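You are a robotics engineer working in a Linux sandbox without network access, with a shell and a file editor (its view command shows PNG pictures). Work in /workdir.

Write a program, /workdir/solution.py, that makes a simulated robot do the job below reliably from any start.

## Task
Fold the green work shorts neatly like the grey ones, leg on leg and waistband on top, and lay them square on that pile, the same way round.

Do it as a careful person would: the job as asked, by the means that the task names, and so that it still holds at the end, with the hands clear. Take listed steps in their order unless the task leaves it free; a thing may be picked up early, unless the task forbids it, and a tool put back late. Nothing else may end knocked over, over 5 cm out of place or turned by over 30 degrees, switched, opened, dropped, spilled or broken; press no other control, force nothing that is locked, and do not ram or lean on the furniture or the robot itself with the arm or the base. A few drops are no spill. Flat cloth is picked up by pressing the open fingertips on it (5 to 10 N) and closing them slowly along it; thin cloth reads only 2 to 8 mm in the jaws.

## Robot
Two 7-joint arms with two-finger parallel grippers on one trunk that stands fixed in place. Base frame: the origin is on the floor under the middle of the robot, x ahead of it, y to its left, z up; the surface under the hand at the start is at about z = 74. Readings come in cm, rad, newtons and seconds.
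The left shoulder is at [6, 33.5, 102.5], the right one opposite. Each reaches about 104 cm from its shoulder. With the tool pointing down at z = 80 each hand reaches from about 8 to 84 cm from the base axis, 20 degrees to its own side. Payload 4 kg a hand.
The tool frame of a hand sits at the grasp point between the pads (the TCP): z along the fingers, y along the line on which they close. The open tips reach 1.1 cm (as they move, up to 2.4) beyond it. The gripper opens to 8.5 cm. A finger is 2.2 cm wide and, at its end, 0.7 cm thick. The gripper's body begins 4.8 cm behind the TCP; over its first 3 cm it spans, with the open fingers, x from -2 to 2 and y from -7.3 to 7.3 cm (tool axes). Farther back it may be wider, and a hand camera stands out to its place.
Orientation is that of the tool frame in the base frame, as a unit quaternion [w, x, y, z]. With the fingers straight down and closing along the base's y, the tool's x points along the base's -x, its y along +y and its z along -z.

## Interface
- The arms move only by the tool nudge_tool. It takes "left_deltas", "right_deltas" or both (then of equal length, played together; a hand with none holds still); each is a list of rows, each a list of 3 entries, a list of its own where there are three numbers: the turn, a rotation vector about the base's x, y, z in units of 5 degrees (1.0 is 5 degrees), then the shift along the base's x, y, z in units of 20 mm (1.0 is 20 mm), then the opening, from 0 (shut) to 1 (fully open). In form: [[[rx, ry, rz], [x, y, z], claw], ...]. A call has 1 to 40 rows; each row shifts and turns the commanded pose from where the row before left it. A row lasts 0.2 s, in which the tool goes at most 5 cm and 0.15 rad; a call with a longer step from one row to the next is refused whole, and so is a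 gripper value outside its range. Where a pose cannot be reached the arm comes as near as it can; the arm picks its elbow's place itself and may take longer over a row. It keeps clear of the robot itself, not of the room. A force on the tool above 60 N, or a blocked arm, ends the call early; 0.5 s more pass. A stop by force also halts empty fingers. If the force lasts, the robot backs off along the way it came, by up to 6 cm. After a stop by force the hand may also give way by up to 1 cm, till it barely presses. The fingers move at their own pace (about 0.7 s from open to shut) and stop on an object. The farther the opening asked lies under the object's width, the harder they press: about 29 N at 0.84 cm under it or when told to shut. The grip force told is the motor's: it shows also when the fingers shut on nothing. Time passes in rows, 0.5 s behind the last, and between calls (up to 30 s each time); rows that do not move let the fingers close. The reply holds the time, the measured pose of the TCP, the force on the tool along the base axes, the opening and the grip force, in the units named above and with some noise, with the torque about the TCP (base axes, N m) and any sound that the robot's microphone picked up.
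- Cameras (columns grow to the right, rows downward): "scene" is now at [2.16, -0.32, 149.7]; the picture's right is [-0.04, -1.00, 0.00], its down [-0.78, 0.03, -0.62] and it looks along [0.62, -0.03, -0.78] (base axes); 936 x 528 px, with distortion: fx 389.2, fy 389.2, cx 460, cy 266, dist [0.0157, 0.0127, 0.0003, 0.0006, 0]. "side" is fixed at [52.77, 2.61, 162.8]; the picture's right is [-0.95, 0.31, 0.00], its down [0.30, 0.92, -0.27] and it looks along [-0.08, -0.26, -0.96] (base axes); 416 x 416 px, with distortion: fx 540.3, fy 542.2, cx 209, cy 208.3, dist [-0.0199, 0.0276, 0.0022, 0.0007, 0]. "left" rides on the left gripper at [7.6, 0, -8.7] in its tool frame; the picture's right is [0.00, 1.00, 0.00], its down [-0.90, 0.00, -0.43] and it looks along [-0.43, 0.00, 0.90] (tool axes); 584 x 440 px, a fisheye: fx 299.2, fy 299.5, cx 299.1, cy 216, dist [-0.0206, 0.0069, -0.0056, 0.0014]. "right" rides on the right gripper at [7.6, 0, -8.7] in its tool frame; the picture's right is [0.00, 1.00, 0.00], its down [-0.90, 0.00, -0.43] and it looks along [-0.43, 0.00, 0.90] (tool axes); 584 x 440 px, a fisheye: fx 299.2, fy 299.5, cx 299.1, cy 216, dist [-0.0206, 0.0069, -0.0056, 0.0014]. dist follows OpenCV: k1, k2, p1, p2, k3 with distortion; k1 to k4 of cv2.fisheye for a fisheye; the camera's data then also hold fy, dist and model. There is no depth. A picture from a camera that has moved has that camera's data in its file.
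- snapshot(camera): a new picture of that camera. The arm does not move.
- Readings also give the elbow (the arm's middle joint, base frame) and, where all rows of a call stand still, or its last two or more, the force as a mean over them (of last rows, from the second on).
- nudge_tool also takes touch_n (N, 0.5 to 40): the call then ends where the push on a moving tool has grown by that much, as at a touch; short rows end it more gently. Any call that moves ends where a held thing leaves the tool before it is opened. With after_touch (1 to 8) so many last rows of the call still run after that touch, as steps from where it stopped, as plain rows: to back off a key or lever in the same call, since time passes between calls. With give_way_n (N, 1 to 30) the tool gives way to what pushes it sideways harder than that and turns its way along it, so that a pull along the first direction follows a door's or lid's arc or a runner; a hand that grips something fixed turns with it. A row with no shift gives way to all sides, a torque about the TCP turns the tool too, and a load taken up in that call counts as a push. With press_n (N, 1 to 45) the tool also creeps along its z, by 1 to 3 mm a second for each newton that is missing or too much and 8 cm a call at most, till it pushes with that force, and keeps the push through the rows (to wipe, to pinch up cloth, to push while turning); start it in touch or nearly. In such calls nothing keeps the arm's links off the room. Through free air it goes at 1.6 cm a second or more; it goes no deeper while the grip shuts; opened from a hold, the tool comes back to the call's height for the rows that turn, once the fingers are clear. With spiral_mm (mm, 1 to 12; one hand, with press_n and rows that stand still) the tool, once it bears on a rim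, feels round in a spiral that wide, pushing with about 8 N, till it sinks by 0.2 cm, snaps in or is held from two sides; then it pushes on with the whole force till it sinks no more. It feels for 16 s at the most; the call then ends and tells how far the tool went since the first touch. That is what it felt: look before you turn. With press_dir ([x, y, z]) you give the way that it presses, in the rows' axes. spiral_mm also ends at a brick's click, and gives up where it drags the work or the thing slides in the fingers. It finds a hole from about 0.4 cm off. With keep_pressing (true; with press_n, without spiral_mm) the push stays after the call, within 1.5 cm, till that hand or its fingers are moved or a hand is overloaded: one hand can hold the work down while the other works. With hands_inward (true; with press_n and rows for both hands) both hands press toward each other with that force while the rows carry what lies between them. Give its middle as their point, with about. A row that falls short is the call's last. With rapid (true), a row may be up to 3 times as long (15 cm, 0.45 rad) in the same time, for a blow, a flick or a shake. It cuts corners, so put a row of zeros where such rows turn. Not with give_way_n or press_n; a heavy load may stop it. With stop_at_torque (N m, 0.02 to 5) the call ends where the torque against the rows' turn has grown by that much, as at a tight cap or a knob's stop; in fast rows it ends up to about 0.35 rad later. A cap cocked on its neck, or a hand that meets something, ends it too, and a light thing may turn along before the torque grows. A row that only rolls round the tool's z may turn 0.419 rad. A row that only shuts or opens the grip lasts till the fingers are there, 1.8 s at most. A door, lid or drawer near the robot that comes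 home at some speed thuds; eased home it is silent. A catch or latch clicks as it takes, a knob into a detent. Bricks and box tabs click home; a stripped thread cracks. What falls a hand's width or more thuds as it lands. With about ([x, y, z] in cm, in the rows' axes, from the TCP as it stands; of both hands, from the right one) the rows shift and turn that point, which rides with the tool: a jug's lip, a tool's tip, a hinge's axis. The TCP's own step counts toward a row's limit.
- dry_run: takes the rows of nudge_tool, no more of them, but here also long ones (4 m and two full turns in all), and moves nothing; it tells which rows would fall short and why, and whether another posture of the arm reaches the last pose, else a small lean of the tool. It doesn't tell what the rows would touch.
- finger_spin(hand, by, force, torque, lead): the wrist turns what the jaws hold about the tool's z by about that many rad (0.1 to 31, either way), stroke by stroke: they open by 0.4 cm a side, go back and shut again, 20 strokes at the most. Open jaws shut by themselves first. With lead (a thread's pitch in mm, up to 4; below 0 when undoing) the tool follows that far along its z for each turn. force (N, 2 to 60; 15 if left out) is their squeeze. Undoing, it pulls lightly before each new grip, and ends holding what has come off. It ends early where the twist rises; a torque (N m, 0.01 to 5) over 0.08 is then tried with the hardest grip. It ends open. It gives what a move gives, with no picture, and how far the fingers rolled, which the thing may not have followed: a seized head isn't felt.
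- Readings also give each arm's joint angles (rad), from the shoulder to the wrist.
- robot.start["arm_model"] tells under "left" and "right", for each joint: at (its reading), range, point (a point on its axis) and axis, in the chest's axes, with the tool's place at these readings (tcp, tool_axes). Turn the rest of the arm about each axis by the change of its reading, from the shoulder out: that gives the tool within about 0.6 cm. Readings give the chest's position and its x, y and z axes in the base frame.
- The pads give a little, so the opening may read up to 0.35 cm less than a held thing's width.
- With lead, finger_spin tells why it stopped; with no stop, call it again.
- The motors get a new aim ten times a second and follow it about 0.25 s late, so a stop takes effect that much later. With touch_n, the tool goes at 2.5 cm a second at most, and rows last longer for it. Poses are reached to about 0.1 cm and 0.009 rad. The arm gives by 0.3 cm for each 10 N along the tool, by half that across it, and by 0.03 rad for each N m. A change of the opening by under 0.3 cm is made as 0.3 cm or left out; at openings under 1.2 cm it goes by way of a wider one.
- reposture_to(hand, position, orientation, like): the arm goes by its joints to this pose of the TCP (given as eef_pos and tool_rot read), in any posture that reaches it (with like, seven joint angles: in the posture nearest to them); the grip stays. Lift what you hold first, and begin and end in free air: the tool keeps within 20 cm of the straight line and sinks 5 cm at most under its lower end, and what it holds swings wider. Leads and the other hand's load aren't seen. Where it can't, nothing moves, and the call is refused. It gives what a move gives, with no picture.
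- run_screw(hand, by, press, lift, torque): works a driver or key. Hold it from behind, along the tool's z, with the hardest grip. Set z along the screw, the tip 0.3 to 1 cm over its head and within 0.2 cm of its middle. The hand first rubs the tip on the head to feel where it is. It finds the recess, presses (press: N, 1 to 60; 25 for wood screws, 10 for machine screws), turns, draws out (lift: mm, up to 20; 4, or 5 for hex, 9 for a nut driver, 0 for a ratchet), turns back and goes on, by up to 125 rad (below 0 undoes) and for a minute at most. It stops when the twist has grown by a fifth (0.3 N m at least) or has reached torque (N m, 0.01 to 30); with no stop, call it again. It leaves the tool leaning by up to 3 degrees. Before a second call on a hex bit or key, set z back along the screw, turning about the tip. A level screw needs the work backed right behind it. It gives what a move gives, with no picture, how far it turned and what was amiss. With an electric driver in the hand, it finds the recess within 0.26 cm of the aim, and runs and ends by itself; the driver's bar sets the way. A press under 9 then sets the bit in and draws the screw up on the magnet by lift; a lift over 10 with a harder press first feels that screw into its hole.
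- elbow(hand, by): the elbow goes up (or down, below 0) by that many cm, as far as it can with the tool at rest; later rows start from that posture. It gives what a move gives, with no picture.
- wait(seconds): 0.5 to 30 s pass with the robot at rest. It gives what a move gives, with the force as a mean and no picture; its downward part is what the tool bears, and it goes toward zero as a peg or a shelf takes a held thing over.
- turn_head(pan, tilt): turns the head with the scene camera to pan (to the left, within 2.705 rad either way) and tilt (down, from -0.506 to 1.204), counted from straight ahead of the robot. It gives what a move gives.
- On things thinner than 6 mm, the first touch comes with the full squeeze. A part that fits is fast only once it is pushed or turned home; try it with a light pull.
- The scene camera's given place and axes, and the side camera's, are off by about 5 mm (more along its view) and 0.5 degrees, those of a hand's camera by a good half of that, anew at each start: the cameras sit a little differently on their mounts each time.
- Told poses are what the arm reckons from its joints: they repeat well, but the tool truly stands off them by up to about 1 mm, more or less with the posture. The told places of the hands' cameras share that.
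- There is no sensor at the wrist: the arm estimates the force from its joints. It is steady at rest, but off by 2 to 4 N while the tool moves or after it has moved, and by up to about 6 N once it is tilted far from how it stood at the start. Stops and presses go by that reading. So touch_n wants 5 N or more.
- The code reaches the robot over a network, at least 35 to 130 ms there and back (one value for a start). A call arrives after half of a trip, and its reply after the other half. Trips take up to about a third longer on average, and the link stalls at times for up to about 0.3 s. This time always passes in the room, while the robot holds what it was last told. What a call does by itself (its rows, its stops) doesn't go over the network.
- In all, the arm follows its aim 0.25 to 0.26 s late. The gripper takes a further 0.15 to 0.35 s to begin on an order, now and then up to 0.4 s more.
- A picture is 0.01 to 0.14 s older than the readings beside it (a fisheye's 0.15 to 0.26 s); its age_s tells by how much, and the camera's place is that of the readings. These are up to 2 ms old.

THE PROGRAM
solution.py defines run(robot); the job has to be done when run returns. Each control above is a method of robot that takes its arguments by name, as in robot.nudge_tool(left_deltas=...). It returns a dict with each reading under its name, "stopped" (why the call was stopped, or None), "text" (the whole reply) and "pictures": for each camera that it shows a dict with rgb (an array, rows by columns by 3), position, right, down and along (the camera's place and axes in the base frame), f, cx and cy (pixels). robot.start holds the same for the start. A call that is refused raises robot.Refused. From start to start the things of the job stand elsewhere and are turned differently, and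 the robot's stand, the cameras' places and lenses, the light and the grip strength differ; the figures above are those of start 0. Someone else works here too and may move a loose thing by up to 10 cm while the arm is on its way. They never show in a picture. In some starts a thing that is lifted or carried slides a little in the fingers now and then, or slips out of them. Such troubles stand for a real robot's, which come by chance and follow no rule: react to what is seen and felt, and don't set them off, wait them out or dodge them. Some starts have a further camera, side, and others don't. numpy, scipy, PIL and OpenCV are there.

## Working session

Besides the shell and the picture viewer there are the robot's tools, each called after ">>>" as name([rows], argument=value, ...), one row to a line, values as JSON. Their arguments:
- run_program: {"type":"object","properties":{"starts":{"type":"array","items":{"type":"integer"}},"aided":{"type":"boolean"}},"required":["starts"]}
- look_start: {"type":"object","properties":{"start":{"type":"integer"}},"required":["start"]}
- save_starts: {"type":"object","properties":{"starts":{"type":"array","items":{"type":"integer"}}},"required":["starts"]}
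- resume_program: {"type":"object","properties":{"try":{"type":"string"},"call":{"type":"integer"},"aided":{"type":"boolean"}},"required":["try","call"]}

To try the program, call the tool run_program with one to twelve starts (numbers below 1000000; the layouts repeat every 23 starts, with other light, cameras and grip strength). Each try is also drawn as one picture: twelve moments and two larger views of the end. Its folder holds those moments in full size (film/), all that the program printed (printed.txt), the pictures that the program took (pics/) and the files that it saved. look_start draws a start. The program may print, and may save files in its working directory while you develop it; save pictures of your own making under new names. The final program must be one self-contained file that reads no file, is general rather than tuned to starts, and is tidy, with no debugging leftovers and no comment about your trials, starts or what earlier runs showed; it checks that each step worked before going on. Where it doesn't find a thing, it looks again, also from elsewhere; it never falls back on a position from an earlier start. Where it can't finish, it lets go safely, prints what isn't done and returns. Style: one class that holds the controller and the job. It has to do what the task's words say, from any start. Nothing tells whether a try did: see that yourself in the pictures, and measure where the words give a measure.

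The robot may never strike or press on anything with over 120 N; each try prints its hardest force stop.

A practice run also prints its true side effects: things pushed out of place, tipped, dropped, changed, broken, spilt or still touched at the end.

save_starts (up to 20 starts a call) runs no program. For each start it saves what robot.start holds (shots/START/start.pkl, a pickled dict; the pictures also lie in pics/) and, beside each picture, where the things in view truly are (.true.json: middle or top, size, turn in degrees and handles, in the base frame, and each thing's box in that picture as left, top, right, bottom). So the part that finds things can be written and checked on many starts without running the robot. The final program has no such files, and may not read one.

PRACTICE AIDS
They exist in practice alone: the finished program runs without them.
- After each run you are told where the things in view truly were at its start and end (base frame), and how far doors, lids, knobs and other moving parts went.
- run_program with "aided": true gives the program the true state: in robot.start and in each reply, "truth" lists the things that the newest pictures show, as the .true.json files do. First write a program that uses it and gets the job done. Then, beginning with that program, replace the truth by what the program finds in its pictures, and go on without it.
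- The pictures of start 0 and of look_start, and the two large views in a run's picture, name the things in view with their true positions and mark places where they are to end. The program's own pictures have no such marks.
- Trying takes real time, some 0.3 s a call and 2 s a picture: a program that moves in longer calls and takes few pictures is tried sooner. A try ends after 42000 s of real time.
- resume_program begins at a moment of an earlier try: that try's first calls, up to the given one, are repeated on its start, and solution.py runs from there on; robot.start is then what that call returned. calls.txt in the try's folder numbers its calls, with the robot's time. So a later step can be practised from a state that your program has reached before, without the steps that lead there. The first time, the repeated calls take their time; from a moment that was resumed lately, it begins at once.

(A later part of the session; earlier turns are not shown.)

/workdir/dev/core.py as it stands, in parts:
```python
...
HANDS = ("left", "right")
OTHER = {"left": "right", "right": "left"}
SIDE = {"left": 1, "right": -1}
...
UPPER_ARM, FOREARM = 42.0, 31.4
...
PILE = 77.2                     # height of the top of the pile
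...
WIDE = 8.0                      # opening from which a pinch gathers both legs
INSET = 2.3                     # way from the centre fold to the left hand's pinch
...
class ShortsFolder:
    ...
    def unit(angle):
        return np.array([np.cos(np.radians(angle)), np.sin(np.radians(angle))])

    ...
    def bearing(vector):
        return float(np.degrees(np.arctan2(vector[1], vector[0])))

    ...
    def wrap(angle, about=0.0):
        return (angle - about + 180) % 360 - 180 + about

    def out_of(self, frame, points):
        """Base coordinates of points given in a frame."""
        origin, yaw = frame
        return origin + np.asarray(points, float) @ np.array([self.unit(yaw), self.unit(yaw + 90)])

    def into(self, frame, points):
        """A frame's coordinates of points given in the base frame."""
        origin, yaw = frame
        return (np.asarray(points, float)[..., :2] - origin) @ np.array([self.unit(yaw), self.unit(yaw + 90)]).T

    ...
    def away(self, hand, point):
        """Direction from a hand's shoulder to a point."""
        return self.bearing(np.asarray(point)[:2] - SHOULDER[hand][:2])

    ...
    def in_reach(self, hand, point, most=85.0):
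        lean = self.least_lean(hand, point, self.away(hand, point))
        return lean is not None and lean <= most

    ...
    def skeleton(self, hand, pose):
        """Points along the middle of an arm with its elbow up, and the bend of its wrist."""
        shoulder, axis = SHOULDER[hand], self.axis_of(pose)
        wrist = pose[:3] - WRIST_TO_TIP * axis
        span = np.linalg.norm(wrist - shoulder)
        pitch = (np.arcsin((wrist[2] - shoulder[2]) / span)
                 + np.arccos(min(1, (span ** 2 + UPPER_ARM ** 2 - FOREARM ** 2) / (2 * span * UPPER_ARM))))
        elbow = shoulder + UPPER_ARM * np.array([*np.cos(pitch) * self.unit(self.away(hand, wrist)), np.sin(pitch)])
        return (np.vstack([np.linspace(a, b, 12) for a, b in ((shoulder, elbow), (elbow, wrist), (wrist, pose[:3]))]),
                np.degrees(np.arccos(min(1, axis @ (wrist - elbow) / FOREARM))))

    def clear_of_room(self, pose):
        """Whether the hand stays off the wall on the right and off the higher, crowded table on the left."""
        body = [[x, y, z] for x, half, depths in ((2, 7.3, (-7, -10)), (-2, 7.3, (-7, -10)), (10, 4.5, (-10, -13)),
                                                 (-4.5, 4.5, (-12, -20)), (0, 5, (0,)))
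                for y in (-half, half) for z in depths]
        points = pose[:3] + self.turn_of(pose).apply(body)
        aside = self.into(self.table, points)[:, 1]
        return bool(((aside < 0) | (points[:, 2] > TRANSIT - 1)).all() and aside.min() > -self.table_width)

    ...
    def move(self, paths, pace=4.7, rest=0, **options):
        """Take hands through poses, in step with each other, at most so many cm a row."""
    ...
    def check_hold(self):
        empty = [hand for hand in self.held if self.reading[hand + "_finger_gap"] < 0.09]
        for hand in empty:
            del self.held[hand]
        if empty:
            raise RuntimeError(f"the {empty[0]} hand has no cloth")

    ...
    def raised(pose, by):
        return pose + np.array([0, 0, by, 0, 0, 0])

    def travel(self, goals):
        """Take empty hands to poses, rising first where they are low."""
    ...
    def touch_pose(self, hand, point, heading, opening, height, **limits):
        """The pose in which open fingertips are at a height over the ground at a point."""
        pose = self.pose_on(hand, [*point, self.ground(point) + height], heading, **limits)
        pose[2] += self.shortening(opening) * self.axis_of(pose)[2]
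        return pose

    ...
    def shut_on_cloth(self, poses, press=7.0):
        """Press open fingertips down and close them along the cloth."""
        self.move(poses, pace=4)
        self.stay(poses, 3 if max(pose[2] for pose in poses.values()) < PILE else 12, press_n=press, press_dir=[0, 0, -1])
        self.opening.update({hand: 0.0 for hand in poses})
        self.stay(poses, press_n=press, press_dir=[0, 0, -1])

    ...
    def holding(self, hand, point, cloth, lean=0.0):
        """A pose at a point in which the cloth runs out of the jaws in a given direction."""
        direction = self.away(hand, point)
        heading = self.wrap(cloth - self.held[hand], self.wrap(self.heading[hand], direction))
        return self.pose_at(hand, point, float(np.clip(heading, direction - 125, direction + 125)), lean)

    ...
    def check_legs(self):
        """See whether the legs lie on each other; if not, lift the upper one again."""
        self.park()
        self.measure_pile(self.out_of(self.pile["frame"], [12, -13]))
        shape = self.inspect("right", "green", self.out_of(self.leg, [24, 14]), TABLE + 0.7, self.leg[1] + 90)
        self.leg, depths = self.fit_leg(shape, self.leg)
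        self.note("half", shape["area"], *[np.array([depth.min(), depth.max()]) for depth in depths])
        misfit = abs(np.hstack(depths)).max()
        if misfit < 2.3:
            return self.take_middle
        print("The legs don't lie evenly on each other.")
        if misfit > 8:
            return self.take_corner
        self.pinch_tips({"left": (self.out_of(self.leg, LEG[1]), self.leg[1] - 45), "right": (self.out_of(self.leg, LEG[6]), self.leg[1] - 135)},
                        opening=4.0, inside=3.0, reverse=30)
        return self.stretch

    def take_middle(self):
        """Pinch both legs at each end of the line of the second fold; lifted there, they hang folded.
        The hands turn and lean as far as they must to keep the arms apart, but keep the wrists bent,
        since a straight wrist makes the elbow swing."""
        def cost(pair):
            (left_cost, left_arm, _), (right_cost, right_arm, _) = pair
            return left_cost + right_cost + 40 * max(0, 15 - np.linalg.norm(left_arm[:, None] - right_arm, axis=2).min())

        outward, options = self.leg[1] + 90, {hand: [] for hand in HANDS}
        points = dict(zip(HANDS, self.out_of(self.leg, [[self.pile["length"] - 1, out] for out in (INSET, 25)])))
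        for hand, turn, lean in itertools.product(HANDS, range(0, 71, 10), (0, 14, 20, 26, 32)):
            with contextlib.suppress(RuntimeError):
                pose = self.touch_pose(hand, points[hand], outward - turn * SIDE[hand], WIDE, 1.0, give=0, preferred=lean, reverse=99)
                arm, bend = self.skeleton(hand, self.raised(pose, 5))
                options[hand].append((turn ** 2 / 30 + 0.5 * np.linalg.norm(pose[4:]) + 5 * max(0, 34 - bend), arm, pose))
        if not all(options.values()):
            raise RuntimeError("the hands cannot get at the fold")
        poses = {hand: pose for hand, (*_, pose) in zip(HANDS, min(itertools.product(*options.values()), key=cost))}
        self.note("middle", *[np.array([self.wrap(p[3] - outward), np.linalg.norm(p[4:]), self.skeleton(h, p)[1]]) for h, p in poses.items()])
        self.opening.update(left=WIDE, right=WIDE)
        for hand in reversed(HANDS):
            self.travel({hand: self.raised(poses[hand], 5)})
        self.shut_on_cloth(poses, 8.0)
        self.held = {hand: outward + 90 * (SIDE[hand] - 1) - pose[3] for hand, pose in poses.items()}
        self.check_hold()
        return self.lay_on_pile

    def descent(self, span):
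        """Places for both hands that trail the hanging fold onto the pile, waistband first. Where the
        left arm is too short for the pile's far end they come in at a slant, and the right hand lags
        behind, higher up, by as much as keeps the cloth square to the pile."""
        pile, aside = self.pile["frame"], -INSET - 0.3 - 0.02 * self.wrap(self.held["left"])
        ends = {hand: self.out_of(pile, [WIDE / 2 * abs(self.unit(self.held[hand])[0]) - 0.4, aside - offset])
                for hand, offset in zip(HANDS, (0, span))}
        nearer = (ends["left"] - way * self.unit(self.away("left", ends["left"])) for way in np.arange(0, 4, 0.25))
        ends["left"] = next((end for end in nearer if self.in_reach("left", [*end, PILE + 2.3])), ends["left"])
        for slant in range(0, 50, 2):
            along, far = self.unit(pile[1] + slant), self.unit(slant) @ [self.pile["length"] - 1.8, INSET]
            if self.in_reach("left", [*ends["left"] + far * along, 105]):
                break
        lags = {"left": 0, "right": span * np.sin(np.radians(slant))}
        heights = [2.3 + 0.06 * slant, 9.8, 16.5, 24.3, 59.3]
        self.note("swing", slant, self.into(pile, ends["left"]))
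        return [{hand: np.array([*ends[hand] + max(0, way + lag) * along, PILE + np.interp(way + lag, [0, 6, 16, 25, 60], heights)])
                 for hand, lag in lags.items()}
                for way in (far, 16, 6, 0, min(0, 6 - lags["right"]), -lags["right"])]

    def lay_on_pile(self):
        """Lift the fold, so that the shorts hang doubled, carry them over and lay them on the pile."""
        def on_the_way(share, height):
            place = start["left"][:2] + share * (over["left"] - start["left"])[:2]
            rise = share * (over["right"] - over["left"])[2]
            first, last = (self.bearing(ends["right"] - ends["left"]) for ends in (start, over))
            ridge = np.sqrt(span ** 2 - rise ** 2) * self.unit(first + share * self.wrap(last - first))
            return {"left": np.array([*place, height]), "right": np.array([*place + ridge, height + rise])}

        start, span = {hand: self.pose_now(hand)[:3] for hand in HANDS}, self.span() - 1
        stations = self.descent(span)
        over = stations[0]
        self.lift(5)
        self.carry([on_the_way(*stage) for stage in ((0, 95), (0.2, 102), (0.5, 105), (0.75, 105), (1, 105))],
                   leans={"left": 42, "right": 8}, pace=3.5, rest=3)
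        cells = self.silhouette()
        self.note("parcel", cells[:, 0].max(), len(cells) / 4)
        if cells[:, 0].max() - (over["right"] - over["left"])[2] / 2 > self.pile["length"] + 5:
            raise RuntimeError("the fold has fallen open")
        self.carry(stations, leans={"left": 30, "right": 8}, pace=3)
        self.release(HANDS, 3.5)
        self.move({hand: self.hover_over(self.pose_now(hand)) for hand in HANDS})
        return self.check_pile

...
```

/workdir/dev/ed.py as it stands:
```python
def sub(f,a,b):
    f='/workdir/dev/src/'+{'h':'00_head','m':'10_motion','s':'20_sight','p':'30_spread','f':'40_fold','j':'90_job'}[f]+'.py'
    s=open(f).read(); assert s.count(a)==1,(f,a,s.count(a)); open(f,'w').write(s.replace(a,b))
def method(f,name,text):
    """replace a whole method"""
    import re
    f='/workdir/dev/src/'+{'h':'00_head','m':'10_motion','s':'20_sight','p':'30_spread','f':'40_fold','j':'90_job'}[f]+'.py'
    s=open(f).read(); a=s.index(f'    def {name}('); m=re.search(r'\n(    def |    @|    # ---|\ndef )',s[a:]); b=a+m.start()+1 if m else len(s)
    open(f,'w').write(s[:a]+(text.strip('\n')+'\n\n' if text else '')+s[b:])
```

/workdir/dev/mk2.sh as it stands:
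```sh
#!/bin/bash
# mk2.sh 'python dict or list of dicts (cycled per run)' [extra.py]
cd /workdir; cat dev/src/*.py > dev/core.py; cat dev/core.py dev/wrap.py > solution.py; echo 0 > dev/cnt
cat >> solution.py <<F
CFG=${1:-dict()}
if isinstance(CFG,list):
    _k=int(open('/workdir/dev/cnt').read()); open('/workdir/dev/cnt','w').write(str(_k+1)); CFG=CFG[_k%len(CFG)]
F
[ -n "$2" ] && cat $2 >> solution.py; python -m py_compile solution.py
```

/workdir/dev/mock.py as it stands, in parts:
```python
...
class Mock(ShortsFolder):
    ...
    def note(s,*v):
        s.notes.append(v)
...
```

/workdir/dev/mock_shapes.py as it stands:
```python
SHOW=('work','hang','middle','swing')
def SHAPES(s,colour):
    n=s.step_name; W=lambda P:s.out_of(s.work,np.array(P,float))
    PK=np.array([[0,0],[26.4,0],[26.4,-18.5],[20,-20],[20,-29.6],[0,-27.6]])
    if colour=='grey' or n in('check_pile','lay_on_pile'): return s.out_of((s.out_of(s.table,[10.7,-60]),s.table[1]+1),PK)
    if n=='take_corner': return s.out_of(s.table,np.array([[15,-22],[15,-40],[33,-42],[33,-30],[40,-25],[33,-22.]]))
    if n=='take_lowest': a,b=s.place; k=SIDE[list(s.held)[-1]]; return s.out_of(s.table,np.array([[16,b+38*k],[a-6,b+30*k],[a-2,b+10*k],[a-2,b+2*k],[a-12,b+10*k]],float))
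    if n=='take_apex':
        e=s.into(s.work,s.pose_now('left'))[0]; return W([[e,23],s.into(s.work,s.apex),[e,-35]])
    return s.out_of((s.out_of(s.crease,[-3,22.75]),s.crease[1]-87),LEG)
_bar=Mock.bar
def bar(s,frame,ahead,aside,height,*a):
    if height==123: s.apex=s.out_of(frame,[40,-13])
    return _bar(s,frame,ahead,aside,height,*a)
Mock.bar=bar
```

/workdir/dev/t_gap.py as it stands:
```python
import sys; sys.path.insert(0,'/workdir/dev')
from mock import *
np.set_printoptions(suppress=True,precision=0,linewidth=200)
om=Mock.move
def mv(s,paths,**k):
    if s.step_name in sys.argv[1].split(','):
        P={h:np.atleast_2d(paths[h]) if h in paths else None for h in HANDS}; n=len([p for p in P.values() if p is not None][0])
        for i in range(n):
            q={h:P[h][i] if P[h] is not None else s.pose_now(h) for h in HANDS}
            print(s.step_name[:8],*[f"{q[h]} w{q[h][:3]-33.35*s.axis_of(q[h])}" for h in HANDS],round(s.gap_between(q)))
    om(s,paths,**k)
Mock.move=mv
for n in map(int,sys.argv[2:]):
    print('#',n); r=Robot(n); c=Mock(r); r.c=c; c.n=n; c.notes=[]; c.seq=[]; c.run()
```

```bash
cd /workdir/dev; cat > z.py <<'E'
from ed import *
sub('m','''    def clear_of_room(self, pose):''','''    def roomiest(self, options):
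        """Of poses for each hand, given as (cost, pose), the pair that best keeps the arms apart
        and the wrists bent: a straight wrist makes the elbow swing."""
        def cost(pair):
            (left_cost, left_arm, _), (right_cost, right_arm, _) = pair
            return left_cost + right_cost + 40 * max(0, 15.5 - np.linalg.norm(left_arm[:, None] - right_arm, axis=2).min())

        rated = [[(own + 0.5 * np.linalg.norm(pose[4:]) + 5 * max(0, 34 - bend), arm, pose)
                  for own, pose in options[hand] for arm, bend in [self.skeleton(hand, pose)]] for hand in HANDS]
        return {hand: pose for hand, (*_, pose) in zip(HANDS, min(itertools.product(*rated), key=cost))}

    def clear_of_room(self, pose):''')
method('m','carry','''
    def carry(self, stations, back=0.0, **options):
        """Move what both hands hold through places. The cloth leaves each pair of jaws toward the
        other hand, turned back toward the robot by a given angle."""
        poses = [self.roomiest({hand: [(0, self.holding(hand, points[hand], self.bearing(points[OTHER[hand]] - points[hand]) - side * back, lean))
                                       for lean in range(0, 41, 5)] for hand, side in SIDE.items()}) for points in stations]
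        self.move({hand: [pair[hand] for pair in poses] for hand in HANDS}, **options)
''')
method('f','take_middle','''
    def take_middle(self):
        """Pinch both legs at each end of the line of the second fold; lifted there, they hang folded."""
        outward, options = self.leg[1] + 90, {hand: [] for hand in HANDS}
        points = dict(zip(HANDS, self.out_of(self.leg, [[self.pile["length"] - 1, out] for out in (INSET, 25)])))
        for hand, turn, lean in itertools.product(HANDS, range(0, 71, 10), (0, 14, 20, 26, 32)):
            with contextlib.suppress(RuntimeError):
                pose = self.touch_pose(hand, points[hand], outward - turn * SIDE[hand], WIDE, 6.0, give=0, preferred=lean, reverse=99)
                options[hand].append((turn ** 2 / 30, pose))
        if not all(options.values()):
            raise RuntimeError("the hands cannot get at the fold")
        poses = self.roomiest(options)
        self.note("middle", *[np.array([self.wrap(p[3] - outward), np.linalg.norm(p[4:]), self.skeleton(h, p)[1]]) for h, p in poses.items()])
        self.opening.update(left=WIDE, right=WIDE)
        for hand in reversed(HANDS):
            self.travel({hand: poses[hand]})
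        self.shut_on_cloth({hand: self.raised(pose, -5) for hand, pose in poses.items()}, 8.0)
        self.held = {hand: outward + 90 * (SIDE[hand] - 1) - pose[3] for hand, pose in poses.items()}
        self.check_hold()
        return self.lay_on_pile
''')
sub('f',''',
                   leans={"left": 42, "right": 8}, pace=3.5''',''', pace=3.5''')
sub('f','''leans={"left": 30, "right": 8}, ''','')
E
python z.py; cd ..; bash dev/mk2.sh "dict(fails=3,until=330)"; python dev/mock.py | sed 's/take_lowest.l.bend=[0-9]*//; s/turn_over.l.bend=19 lay_again.l.bend=19//';  python dev/t_gap.py lay_on_pile 0 5
```

```text
0 t=138 check_pile [12, -34, 6, 53] [42, -50] [-10, 26, 41, 0, 20, 35] [0, 4, -3] 
1 t=139 check_pile [15, -35, 12, 54] [42, -50] [-20, 14, 52, 10, 14, 34] [0, 3, -3]  take_middle.gap=15
2 t=141 check_pile [20, -36, 20, 52] [41, -48] [-30, 11, 73, 10, 14, 31] [0, 3, -3]  take_middle.gap=13 lay_on_pile.gap=14 lay_on_pile.l.bend=1
3 t=138 check_pile [12, -34, 6, 56] [42, -50] [0, 20, 43, 0, 14, 44] [0, 4, -3] take_middle.gap=15 lay_on_pile.gap=14
4 t=138 check_pile [23, -34, 6, 58] [42, -50] [0, 32, 37, 10, 20, 48] [0, 4, -3] lay_on_pile.gap=14
5 t=139 check_pile [7, -32, 0, 51] [26, -50] [-10, 32, 28, 30, 51, 30] [0, 4, -3] stretch.r.bend=16 take_seam.r.bend=15 fold_legs.r.bend=19 lay_on_pile.gap=12 lay_on_pile.r.bend=0
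6 t=137 check_pile [9, -33, 2, 51] [42, -50] [0, 14, 33, 0, 0, 76] [0, 4, -3] 
7 t=138 check_pile [12, -34, 6, 56] [42, -50] [-10, 26, 42, 0, 20, 36] [0, 4, -3] lay_on_pile.gap=15
8 t=144 check_pile [13, -34, 20, 43] [30, -38] [-60, 22, 57, 30, 32, 33] [24, 1, -2]  take_apex.l.bend=17  lay_on_pile.l.bend=0 check_pile.l.bend=8
9 t=140 check_pile [13, -34, 6, 58] [42, -50] [-10, 26, 43, 0, 20, 35] [0, 4, -3]  take_middle.gap=15 lay_on_pile.gap=14
10 t=140 check_pile [11, -34, 6, 52] [40, -47] [-20, 20, 55, 20, 20, 33] [0, 3, -3]  take_middle.gap=15 lay_on_pile.gap=15 lay_on_pile.l.bend=0
11 t=138 check_pile [21, -34, 6, 57] [42, -50] [-10, 20, 43, 0, 14, 41] [0, 4, -3]
12 t=138 check_pile [11, -33, 4, 56] [42, -50] [-10, 26, 37, 0, 14, 49] [0, 4, -3]
13 t=138 check_pile [19, -34, 6, 57] [42, -50] [0, 26, 39, 0, 14, 51] [0, 4, -3] lay_on_pile.gap=14
14 t=139 check_pile [22, -35, 14, 54] [42, -50] [-20, 14, 54, 10, 14, 34] [0, 3, -3] turn_over.r.steep=89 turn_over.l.bend=19 lay_again.r.steep=89 lay_again.l.bend=19 take_middle.gap=14 lay_on_pile.gap=15
15 t=137 check_pile [14, -34, 6, 55] [42, -50] [0, 32, 36, 0, 0, 75] [0, 4, -3]
16 t=137 check_pile [23, -33, 2, 59] [42, -50] [0, 14, 31, 0, 0, 77] [0, 4, -3] stretch.l.steep=90 
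17 t=136 check_pile [13, -34, 6, 53] [42, -50] [0, 14, 39, 0, 0, 68] [0, 4, -3]
18 t=139 check_pile [10, -33, 0, 54] [35, -50] [-10, 32, 36, 40, 39, 50] [0, 4, -3] stretch.l.steep=91 lay_on_pile.gap=14
19 t=141 check_pile [14, -36, 20, 46] [35, -44] [-50, 10, 71, 30, 14, 34] [10, 2, -4]  take_middle.gap=15 lay_on_pile.gap=15 lay_on_pile.l.bend=0 check_pile.l.bend=17
20 t=139 check_pile [15, -36, 20, 49] [38, -46] [-20, 14, 67, 10, 14, 37] [0, 3, -3]  take_middle.gap=13 lay_on_pile.gap=14 lay_on_pile.l.bend=2
21 t=139 check_pile [14, -35, 18, 47] [37, -46] [-30, 14, 56, 10, 14, 31] [0, 3, -3]  lay_on_pile.l.bend=1
22 t=141 check_pile [15, -35, 18, 49] [36, -44] [-40, 14, 69, 10, 14, 33] [10, 3, -3] survey.r.steep=103   take_middle.gap=14 lay_on_pile.gap=14 lay_on_pile.l.bend=1 check_pile.l.bend=2
# 0
lay_on_p [ 48. -12.  79.   5.  26.   2.] w[ 33. -13. 109.] [70. -6. 79. 15. 19.  5.] w[ 59.  -9. 111.] 17
lay_on_p [ 48. -12.  95.   5.  17. -18.] w[ 38.  -1. 125.] [69. -6. 95. 15.  6.  3.] w[ 65.  -8. 128.] 16
lay_on_p [ 54. -16. 102. -15.  14. -14.] w[ 46.  -8. 133.] [ 75. -18. 102.  -5.  20.   4.] w[ 64. -21. 133.] 16
lay_on_p [ 62. -23. 105. -44.  21. -21.] w[ 51. -11. 134.] [ 80. -35. 105. -34.  21.  -1.] w[ 68. -35. 136.] 21
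lay_on_p [ 69. -29. 105. -68.  32. -32.] w[ 53. -12. 129.] [ 81. -47. 105. -58.  24.  -4.] w[ 68. -45. 135.] 21
lay_on_p [ 77. -35. 105. -93.  45. -44.] w[ 55. -14. 120.] [ 79. -56. 105. -83.  24.  -7.] w[ 66. -52. 135.] 21
lay_on_p [ 77. -35. 101. -93.  44. -42.] w[ 56. -14. 117.] [ 79. -56. 101. -83.  21.  -7.] w[ 67. -53. 132.] 21
lay_on_p [ 68. -36.  94. -93.  31. -34.] w[ 52. -18. 117.] [ 71. -57.  94. -83.   7.  -2.] w[ 67. -56. 127.] 22
lay_on_p [ 58. -37.  87. -93.  20. -27.] w[ 47. -22. 115.] [ 61. -59.  87. -83.   0.  -0.] w[ 61. -59. 120.] 22
lay_on_p [ 52. -38.  80. -93.  14. -22.] w[ 44. -25. 109.] [ 55. -59.  80. -83.   0.  -0.] w[ 55. -59. 113.] 22
lay_on_p [ 52. -38.  80. -93.  14. -22.] w[ 44. -25. 109.] [ 55. -59.  80. -83.   0.  -0.] w[ 55. -59. 113.] 22
lay_on_p [ 52. -38.  80. -93.  14. -22.] w[ 44. -25. 109.] [ 55. -59.  80. -83.   0.  -0.] w[ 55. -59. 113.] 22
lay_on_p [ 50. -34.  92. -93.  14. -22.] w[ 42. -22. 122.] [ 55. -59.  94. -83.   0.   0.] w[ 55. -59. 127.] 26
# 5
lay_on_p [53. 21. 80. 26. 29. 14.] w[ 37.  13. 108.] [71. 35. 80. 66. 21. 47.] w[ 61.  11. 101.] 16
lay_on_p [53. 21. 95. 26. 25. -7.] w[ 39.  25. 125.] [71. 34. 95. 66. 33. 34.] w[ 54.  16. 118.] 12
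lay_on_p [ 61.  20. 102.   7.  29.  -7.] w[ 45.  24. 131.] [ 82.  26. 102.  47.  46.  36.] w[ 60.   9. 120.] 12
lay_on_p [ 74.  18. 105. -21.  24.  -6.] w[ 60.  21. 135.] [ 95.  14. 105.  19.  63.  33.] w[ 67.  -1. 116.] 15
lay_on_p [ 84.  16. 105. -44.  29.  -6.] w[ 68.  20. 134.] [102.   4. 105.  -4.  75.  30.] w[ 72.  -8. 110.] 18
lay_on_p [ 94.  15. 105. -67.  46. -10.] w[ 71.  20. 128.] [106.  -3. 105. -27.  79.  24.] w[ 75. -13. 109.] 21
lay_on_p [ 94.  15. 101. -67.  44.  -9.] w[ 71.  20. 125.] [106.  -3. 101. -27.  78.  23.] w[ 75. -13. 106.] 21
lay_on_p [ 87.  10.  94. -67.  29.  -8.] w[ 71.  15. 123.] [ 99.  -8.  94. -27.  51.  14.] w[ 73. -15. 114.] 21
lay_on_p [ 79.   4.  87. -67.  16.  -6.] w[ 70.   8. 119.] [ 91. -14.  87. -27.  31.   7.] w[ 74. -18. 115.] 21
lay_on_p [ 74.   1.  80. -67.   8.  -4.] w[ 69.   3. 112.] [ 86. -17.  80. -27.  20.   4.] w[ 75. -19. 111.] 22
lay_on_p [ 74.   1.  80. -67.   8.  -4.] w[ 69.   3. 112.] [ 86. -17.  80. -27.  20.   4.] w[ 75. -19. 111.] 22
lay_on_p [ 74.   1.  80. -67.   8.  -4.] w[ 69.   3. 112.] [ 86. -17.  80. -27.  20.   4.] w[ 75. -19. 111.] 22
lay_on_p [ 73.   2.  93. -67.   8.  -4.] w[ 68.   4. 126.] [ 82. -18.  93. -27.  20.   4.] w[ 71. -20. 124.] 22
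```

```bash
cd /workdir/dev; cat > z.py <<'E'
from ed import *
sub('m','''        return (np.vstack([np.linspace(a, b, 12) for a, b in ((shoulder, elbow), (elbow, wrist), (wrist, pose[:3]))]),
                np.degrees(np.arccos(min(1, axis @ (wrist - elbow) / FOREARM))))
''','''        forearm = (wrist - elbow) / FOREARM
        bent_up = axis[2] > forearm[2] and abs(self.wrap(self.bearing(axis) - self.bearing(forearm))) < 25
        return (np.vstack([np.linspace(a, b, 12) for a, b in ((shoulder, elbow), (elbow, wrist), (wrist, pose[:3]))]),
                np.degrees(np.arccos(min(1, axis @ forearm))) * (-1 if bent_up else 1))
''')
sub('m','and the bend of its wrist."""','and how far its wrist is bent down or aside."""')
method('f','descent','''
    def descent(self, span):
        """Places for both hands that trail the hanging fold onto the pile, waistband first. Where an
        arm is too short for the pile's far end they come in at a slant, and the right hand lags
        behind, higher up, by as much as keeps the cloth square to the pile."""
        pile, aside = self.pile["frame"], -INSET - 0.3 - 0.02 * self.wrap(self.held["left"])
        ends = {hand: self.out_of(pile, [WIDE / 2 * abs(self.unit(self.held[hand])[0]) - 0.4, aside - offset])
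                for hand, offset in zip(HANDS, (0, span))}
        nearer = (ends["left"] - way * self.unit(self.away("left", ends["left"])) for way in np.arange(0, 4, 0.25))
        ends["left"] = next((end for end in nearer if self.in_reach("left", [*end, PILE + 3])), ends["left"])
        for slant in range(0, 50, 2):
            along, far = self.unit(pile[1] + slant), self.unit(slant) @ [self.pile["length"] - 1.8, INSET]
            lags = {"left": 0, "right": span * self.unit(slant)[1]}
            slope = [0, 6, 16, 25, 60], PILE + np.array([2.3 + 0.06 * slant, 9.8, 16.5, 24.3, 59.3])
            stations = [{hand: np.array([*ends[hand] + max(0, way + lag) * along, np.interp(way + lag, *slope)]) for hand, lag in lags.items()}
                        for way in (far, 16, 6, 0, min(0, 6 - lags["right"]), -lags["right"])]
            if all(self.in_reach(hand, point, 82) for points in stations for hand, point in points.items()):
                self.note("swing", slant, self.into(pile, ends["left"]))
                return stations
        raise RuntimeError("the pile is out of the hands' reach")
''')
E
python z.py; cd ..; bash dev/mk2.sh "dict(fails=3,until=300)"; python dev/mock.py 0 5 8 16 19 22| sed 's/take_lowest.l.bend=[0-9]*//; s/turn_over.l.bend=19 lay_again.l.bend=19//'
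```

```text
0 t=138 check_pile [12, -34, 6, 53] [42, -50] [-10, 26, 41, 0, 20, 35] [0, 4, -3] 
5 t=139 check_pile [7, -32, 0, 51] [26, -50] [-10, 32, 28, 30, 51, 30] [0, 4, -3] stretch.r.bend=16 take_seam.r.bend=-15 fold_legs.r.bend=19 lay_on_pile.gap=12 lay_on_pile.r.bend=-2
8 t=144 check_pile [13, -34, 20, 43] [30, -38] [-60, 22, 57, 30, 32, 33] [26, 1, -3]  take_apex.l.bend=17  lay_on_pile.l.bend=-25 check_pile.l.bend=-25
16 t=137 check_pile [23, -33, 2, 59] [42, -50] [0, 14, 31, 0, 0, 77] [0, 4, -3] stretch.l.steep=90 
19 t=141 check_pile [14, -36, 20, 46] [35, -44] [-50, 10, 71, 30, 14, 34] [10, 2, -4]  take_middle.gap=15 lay_on_pile.gap=15 lay_on_pile.l.bend=0 check_pile.l.bend=17
22 t=141 check_pile [15, -35, 18, 49] [36, -44] [-40, 14, 69, 10, 14, 33] [10, 3, -3] survey.r.steep=103   take_middle.gap=14 lay_on_pile.gap=14 lay_on_pile.l.bend=1 check_pile.l.bend=2
```

>>> run_program(starts=[1,10,11,13,14,15,17,20,21,28,31,45], aided=true)

```text
start 1: the program ran to its end; ended at 230 s after 108 calls; force stops 0; side effects: none; picture: runs/065_start1/film.png
truly, at the start (base frame, cm): green shorts middle [58.1, -19.5, 77.3], its own corners (two of the hem, then the upper outer ends) [[53.4, -18.3, 74.1], [53.3, -30.0, 74.1], [64.1, -32.0, 74.4], [67.5, -17.2, 74.3]], the middle of its top edge [59.8, -27.3, 74.1], 19% lying open; notched end middle [45.6, 30.6, 82.5], turned -91.0 degrees; sample box middle [64.1, 30.7, 82.6], turned -91.0 degrees; plain end middle [45.7, 35.4, 82.5], turned -91.0 degrees; folded grey shorts middle [50.2, -59.4, 76.4], turned -90.0 degrees; folded grey shorts middle [48.3, -60.9, 74.8], turned -92.0 degrees
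truly, at the end (base frame, cm): green shorts middle [48.5, -56.8, 78.4], its own corners (two of the hem, then the upper outer ends) [[53.8, -73.2, 77.4], [58.4, -71.2, 79.3], [63.5, -62.0, 77.2], [62.4, -59.9, 80.1]], the middle of its top edge [63.8, -45.8, 80.1], 30% lying open; notched end middle [45.6, 30.6, 82.5], turned -91.0 degrees; plain end middle [45.7, 35.4, 82.5], turned -91.0 degrees; folded grey shorts middle [50.2, -59.4, 76.4], turned -90.0 degrees; folded grey shorts middle [48.3, -60.9, 74.8], turned -92.0 degrees; sample box middle [64.1, 30.7, 82.6], turned -91.0 degrees; plywood back middle [47.6, 53.5, 81.1], turned -91.0 degrees
The lower leg doesn't lie flat.

start 10: the program ran to its end; ended at 315 s after 169 calls; force stops 0; side effects: ws shorts is still touched; picture: runs/065_start10/film.png
truly, at the start (base frame, cm): green shorts middle [55.3, -11.2, 77.3], its own corners (two of the hem, then the upper outer ends) [[50.5, -11.7, 74.1], [54.6, -22.7, 74.1], [65.4, -20.7, 74.4], [63.3, -5.7, 74.3]], the middle of its top edge [59.7, -17.8, 74.1], 18% lying open; notched end middle [43.8, 29.8, 82.5], turned -78.0 degrees; plain end middle [42.8, 34.5, 82.5], turned -78.0 degrees; sample box middle [61.8, 34.1, 82.6], turned -78.0 degrees
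truly, at the end (base frame, cm): green shorts middle [41.9, -16.5, 75.7], its own corners (two of the hem, then the upper outer ends) [[64.1, -19.2, 75.3], [57.9, -38.1, 75.1], [34.6, -4.1, 74.5], [35.4, -18.6, 78.4]], the middle of its top edge [40.5, -2.6, 74.4], 31% lying open; folded grey shorts middle [68.7, -56.9, 76.4], turned -77.0 degrees; folded grey shorts middle [67.1, -58.7, 74.8], turned -79.0 degrees
Setback: the cloth is not where it was.

start 11: the program ran to its end; ended at 220 s after 108 calls; force stops 0; side effects: none; picture: runs/065_start11/film.png
truly, at the start (base frame, cm): green shorts middle [44.3, -2.2, 77.3], its own corners (two of the hem, then the upper outer ends) [[39.4, -1.7, 74.1], [41.4, -13.4, 74.1], [52.4, -13.4, 74.4], [53.1, 1.7, 74.3]], the middle of its top edge [47.3, -9.5, 74.1], 19% lying open; folded grey shorts middle [50.1, -50.3, 76.4], turned -83.0 degrees; folded grey shorts middle [48.4, -52.0, 74.8], turned -85.0 degrees; notched end middle [34.3, 38.5, 82.5], turned -84.0 degrees; sample box middle [52.6, 40.9, 82.6], turned -84.0 degrees; plain end middle [33.8, 43.3, 82.5], turned -84.0 degrees
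truly, at the end (base frame, cm): green shorts middle [47.3, -48.5, 78.4], its own corners (two of the hem, then the upper outer ends) [[52.4, -60.8, 77.3], [57.0, -63.3, 78.4], [63.2, -52.5, 77.8], [62.7, -50.1, 79.0]], the middle of its top edge [60.5, -33.8, 78.4], 30% lying open; notched end middle [34.3, 38.5, 82.5], turned -84.0 degrees; plain end middle [33.8, 43.3, 82.5], turned -84.0 degrees; folded grey shorts middle [50.1, -50.3, 76.4], turned -83.0 degrees; folded grey shorts middle [48.4, -52.0, 74.8], turned -85.0 degrees; sample box middle [52.6, 40.9, 82.6], turned -84.0 degrees; plywood back middle [33.3, 61.4, 81.1], turned -84.0 degrees
The lower leg doesn't lie flat.

start 13: the program ran to its end; ended at 191 s after 92 calls; force stops 0; side effects: none; picture: runs/065_start13/film.png
truly, at the start (base frame, cm): green shorts middle [49.9, 5.1, 77.3], its own corners (two of the hem, then the upper outer ends) [[45.3, 6.6, 74.1], [44.7, -5.2, 74.1], [55.5, -7.6, 74.4], [59.4, 7.0, 74.3]], the middle of its top edge [51.4, -2.7, 74.1], 19% lying open; notched end middle [40.5, 47.8, 82.5], turned -85.0 degrees; sample box middle [58.9, 49.7, 82.6], turned -85.0 degrees; folded grey shorts middle [54.0, -41.3, 76.4], turned -84.0 degrees; plain end middle [40.1, 52.6, 82.5], turned -85.0 degrees; folded grey shorts middle [52.3, -43.0, 74.8], turned -87.0 degrees
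truly, at the end (base frame, cm): green shorts middle [52.4, -40.3, 78.4], its own corners (two of the hem, then the upper outer ends) [[63.5, -53.5, 78.6], [58.5, -54.3, 77.7], [67.8, -44.2, 79.4], [67.0, -45.3, 78.1]], the middle of its top edge [65.9, -27.1, 77.5], 29% lying open; notched end middle [40.5, 47.8, 82.5], turned -85.0 degrees; plain end middle [40.1, 52.6, 82.5], turned -85.0 degrees; folded grey shorts middle [54.0, -41.3, 76.4], turned -84.0 degrees; folded grey shorts middle [52.3, -43.0, 74.8], turned -87.0 degrees; sample box middle [58.9, 49.7, 82.6], turned -85.0 degrees

start 14: the program ran to its end; ended at 187 s after 93 calls; force stops 0; side effects: none; picture: runs/065_start14/film.png
truly, at the start (base frame, cm): green shorts middle [42.0, -10.2, 77.3], its own corners (two of the hem, then the upper outer ends) [[37.3, -8.9, 74.1], [37.1, -20.7, 74.1], [47.8, -22.8, 74.4], [51.4, -8.1, 74.3]], the middle of its top edge [43.6, -18.0, 74.1], 19% lying open; folded grey shorts middle [41.8, -59.6, 76.4], turned -90.0 degrees; folded grey shorts middle [39.9, -61.0, 74.8], turned -93.0 degrees; notched end middle [37.5, 30.5, 82.5], turned -91.0 degrees; plain end middle [37.6, 35.3, 82.5], turned -91.0 degrees; sample box middle [56.0, 30.5, 82.6], turned -91.0 degrees
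truly, at the end (base frame, cm): green shorts middle [40.5, -57.0, 78.3], its own corners (two of the hem, then the upper outer ends) [[48.7, -73.3, 78.4], [44.8, -70.8, 78.3], [55.1, -62.2, 79.3], [54.2, -64.1, 78.4]], the middle of its top edge [55.8, -46.4, 77.6], 29% lying open; notched end middle [37.5, 30.5, 82.5], turned -91.0 degrees; plain end middle [37.6, 35.3, 82.5], turned -91.0 degrees; folded grey shorts middle [41.8, -59.6, 76.4], turned -90.0 degrees; folded grey shorts middle [39.9, -61.0, 74.8], turned -93.0 degrees; sample box middle [56.0, 30.5, 82.6], turned -91.0 degrees; plywood back middle [39.5, 53.3, 81.1], turned -91.0 degrees

start 15: the program ran to its end; ended at 246 s after 129 calls; force stops 0; side effects: ws shorts is still touched; picture: runs/065_start15/film.png
truly, at the start (base frame, cm): green shorts middle [56.8, 3.1, 77.3], its own corners (two of the hem, then the upper outer ends) [[52.4, 5.3, 74.1], [49.7, -6.1, 74.1], [59.8, -10.5, 74.4], [66.4, 3.2, 74.3]], the middle of its top edge [56.7, -4.9, 74.1], 19% lying open; folded grey shorts middle [51.2, -44.8, 76.4], turned -92.0 degrees; folded grey shorts middle [49.3, -46.2, 74.8], turned -95.0 degrees; notched end middle [50.6, 45.4, 82.5], turned -94.0 degrees; plain end middle [50.9, 50.2, 82.5], turned -94.0 degrees
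truly, at the end (base frame, cm): green shorts middle [64.1, 4.6, 75.7], its own corners (two of the hem, then the upper outer ends) [[90.8, 22.8, 75.3], [44.9, -21.8, 74.8], [76.2, 8.6, 77.9], [47.9, 20.8, 83.1]], the middle of its top edge [62.7, 16.3, 74.6], 55% lying open; folded grey shorts middle [51.2, -44.8, 76.4], turned -92.0 degrees; notched end middle [50.6, 45.4, 82.5], turned -94.0 degrees; folded grey shorts middle [49.3, -46.2, 74.8], turned -95.0 degrees; plain end middle [50.9, 50.2, 82.5], turned -94.0 degrees; sample box middle [69.1, 44.6, 82.6], turned -94.0 degrees
Setback: the right hand cannot get at [89.0, 21.0, 75.0].
Setback: the right hand cannot get at [89.0, 20.0, 75.0].
Setback: the right hand cannot get at [91.0, 22.0, 75.0].

start 17: the program ran to its end; ended at 303 s after 145 calls; force stops 0; side effects: ws shorts is still touched; picture: runs/065_start17/film.png
truly, at the start (base frame, cm): green shorts middle [52.0, -0.2, 77.3], its own corners (two of the hem, then the upper outer ends) [[47.1, -0.4, 74.1], [50.5, -11.7, 74.1], [61.5, -10.3, 74.4], [60.3, 4.8, 74.3]], the middle of its top edge [55.9, -7.1, 74.1], 19% lying open; notched end middle [55.9, 42.5, 82.5], turned -99.0 degrees; plain end middle [56.6, 47.2, 82.5], turned -99.0 degrees; sample box middle [74.2, 39.9, 82.6], turned -99.0 degrees; folded grey shorts middle [47.3, -47.3, 76.4], turned -98.0 degrees
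truly, at the end (base frame, cm): green shorts middle [55.8, -20.1, 83.8], its own corners (two of the hem, then the upper outer ends) [[67.6, -7.6, 74.3], [50.1, -29.2, 100.4], [61.5, -27.4, 79.4], [60.8, -1.8, 74.1]], the middle of its top edge [64.4, -17.4, 75.7], 23% lying open; folded grey shorts middle [47.3, -47.3, 76.4], turned -98.0 degrees; folded grey shorts middle [45.2, -48.5, 74.8], turned -101.0 degrees
Setback: the shorts don't lie square on the pile.

start 20: the program ran to its end; ended at 38 s after 37 calls; force stops 0; side effects: none; picture: runs/065_start20/film.png
truly, at the start (base frame, cm): green shorts middle [62.0, -21.0, 77.3], its own corners (two of the hem, then the upper outer ends) [[57.9, -18.4, 74.1], [54.2, -29.6, 74.1], [63.8, -34.8, 74.4], [71.6, -21.8, 74.3]], the middle of its top edge [61.2, -29.0, 74.1], 19% lying open; notched end middle [52.5, 25.3, 82.5], turned -96.0 degrees; folded grey shorts middle [49.9, -64.9, 76.4], turned -94.0 degrees; folded grey shorts middle [47.9, -66.2, 74.8], turned -97.0 degrees; plain end middle [53.0, 30.0, 82.5], turned -96.0 degrees; sample box middle [71.0, 23.8, 82.6], turned -96.0 degrees
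truly, at the end (base frame, cm): green shorts middle [62.0, -21.0, 77.3], its own corners (two of the hem, then the upper outer ends) [[57.9, -18.4, 74.1], [54.2, -29.6, 74.1], [63.8, -34.8, 74.4], [71.6, -21.8, 74.3]], the middle of its top edge [61.2, -29.0, 74.1], 19% lying open; plain end middle [53.0, 30.0, 82.5], turned -96.0 degrees; plywood back middle [56.3, 47.9, 81.1], turned -96.0 degrees; notched end middle [52.5, 25.3, 82.5], turned -96.0 degrees; folded grey shorts middle [49.9, -64.9, 76.4], turned -94.0 degrees; folded grey shorts middle [47.9, -66.2, 74.8], turned -97.0 degrees; sample box middle [71.0, 23.8, 82.6], turned -96.0 degrees; four-switch carton middle [73.4, 56.0, 81.5], turned 49.0 degrees
Setback: the table with the shorts is not in sight.
Setback: the table with the shorts is not in sight.
Setback: the table with the shorts is not in sight.

start 21: the program ran to its end; ended at 307 s after 154 calls; force stops 0; side effects: ws shorts is still touched; picture: runs/065_start21/film.png
truly, at the start (base frame, cm): green shorts middle [59.9, -25.5, 77.3], its own corners (two of the hem, then the upper outer ends) [[55.4, -23.5, 74.1], [53.5, -35.1, 74.1], [63.8, -38.8, 74.4], [69.5, -24.8, 74.3]], the middle of its top edge [60.4, -33.4, 74.1], 19% lying open; notched end middle [56.0, 20.7, 82.5], turned -104.0 degrees; folded grey shorts middle [40.5, -68.2, 76.4], turned -103.0 degrees; plain end middle [57.1, 25.3, 82.5], turned -104.0 degrees; folded grey shorts middle [38.3, -69.1, 74.8], turned -105.0 degrees
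truly, at the end (base frame, cm): green shorts middle [63.1, -39.8, 115.8], its own corners (two of the hem, then the upper outer ends) [[63.3, -55.3, 93.8], [70.0, -10.5, 134.8], [63.7, -43.9, 103.4], [57.0, -55.9, 135.9]], the middle of its top edge [59.6, -52.3, 117.9], 21% lying open
The lower leg doesn't lie flat.
Setback: the shorts don't lie square on the pile.

start 28: the program ran to its end; ended at 217 s after 120 calls; force stops 0; side effects: ws shorts is still touched; picture: runs/065_start28/film.png
truly, at the start (base frame, cm): green shorts middle [62.2, 38.5, 77.3], its own corners (two of the hem, then the upper outer ends) [[57.3, 37.9, 74.1], [61.6, 26.9, 74.1], [72.4, 29.1, 74.4], [70.1, 44.1, 74.3]], the middle of its top edge [66.7, 31.9, 74.1], 18% lying open; notched end middle [35.9, 70.8, 82.5], turned -57.0 degrees; plain end middle [33.3, 74.8, 82.5], turned -57.0 degrees; sample box middle [51.3, 81.1, 82.6], turned -57.0 degrees
truly, at the end (base frame, cm): green shorts middle [60.7, 30.0, 76.4], its own corners (two of the hem, then the upper outer ends) [[82.6, 39.6, 74.2], [64.4, 9.6, 82.3], [70.9, 34.2, 79.8], [41.8, 46.5, 82.5]], the middle of its top edge [59.9, 43.6, 76.4], 41% lying open; notched end middle [35.9, 70.8, 82.5], turned -57.0 degrees; folded grey shorts middle [89.6, -1.7, 76.4], turned -56.0 degrees; folded grey shorts middle [88.9, -3.9, 74.8], turned -59.0 degrees; plain end middle [33.3, 74.8, 82.5], turned -57.0 degrees; sample box middle [51.3, 81.1, 82.6], turned -57.0 degrees
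Setback: the right hand cannot get at [81.0, 38.0, 75.0].
Setback: the right hand has no cloth.
Setback: the right hand cannot get at [84.0, 39.0, 75.0].

start 31: the program ran to its end; ended at 326 s after 162 calls; force stops 0; side effects: ws shorts is still touched; picture: runs/065_start31/film.png
truly, at the start (base frame, cm): green shorts middle [58.7, -36.0, 77.3], its own corners (two of the hem, then the upper outer ends) [[54.3, -33.8, 74.1], [51.7, -45.2, 74.1], [61.8, -49.5, 74.4], [68.3, -35.9, 74.3]], the middle of its top edge [58.6, -44.0, 74.1], 19% lying open; notched end middle [51.7, 8.8, 82.5], turned -99.0 degrees; plain end middle [52.5, 13.5, 82.5], turned -99.0 degrees; folded grey shorts middle [43.5, -81.0, 76.4], turned -98.0 degrees; folded grey shorts middle [41.4, -82.2, 74.8], turned -101.0 degrees; sample box middle [70.0, 6.2, 82.6], turned -99.0 degrees
truly, at the end (base frame, cm): green shorts middle [51.5, -50.1, 78.7], its own corners (two of the hem, then the upper outer ends) [[49.2, -62.3, 76.7], [60.0, -34.1, 74.4], [66.4, -45.8, 74.7], [63.6, -38.8, 75.8]], the middle of its top edge [51.3, -43.4, 74.1], 22% lying open; folded grey shorts middle [43.5, -81.0, 76.4], turned -98.0 degrees; folded grey shorts middle [41.4, -82.2, 74.8], turned -101.0 degrees; sample box middle [70.0, 6.2, 82.6], turned -99.0 degrees; notched end middle [51.7, 8.8, 82.5], turned -99.0 degrees
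Setback: the shorts don't hang from the left hand.
Setback: the shorts don't hang from the left hand.

start 45: the program ran to its end; ended at 190 s after 92 calls; force stops 0; side effects: none; picture: runs/065_start45/film.png
truly, at the start (base frame, cm): green shorts middle [54.2, -21.9, 77.3], its own corners (two of the hem, then the upper outer ends) [[50.0, -19.4, 74.1], [46.7, -30.7, 74.1], [56.6, -35.5, 74.4], [63.9, -22.2, 74.3]], the middle of its top edge [53.8, -29.8, 74.1], 19% lying open; folded grey shorts middle [48.1, -72.0, 76.4], turned -92.0 degrees; folded grey shorts middle [46.2, -73.4, 74.8], turned -94.0 degrees; notched end middle [46.3, 18.1, 82.5], turned -93.0 degrees; plain end middle [46.5, 22.9, 82.5], turned -93.0 degrees; sample box middle [64.8, 17.6, 82.6], turned -93.0 degrees
truly, at the end (base frame, cm): green shorts middle [45.7, -69.4, 78.6], its own corners (two of the hem, then the upper outer ends) [[50.8, -83.7, 78.3], [53.1, -83.5, 79.4], [61.6, -75.3, 77.6], [61.0, -71.9, 80.2]], the middle of its top edge [61.4, -56.5, 78.9], 29% lying open; notched end middle [46.3, 18.1, 82.5], turned -93.0 degrees; plain end middle [46.5, 22.9, 82.5], turned -93.0 degrees; folded grey shorts middle [48.1, -72.0, 76.4], turned -92.0 degrees; folded grey shorts middle [46.2, -73.4, 74.8], turned -94.0 degrees; sample box middle [64.8, 17.6, 82.6], turned -93.0 degrees; plywood back middle [48.9, 40.9, 81.1], turned -93.0 degrees
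```

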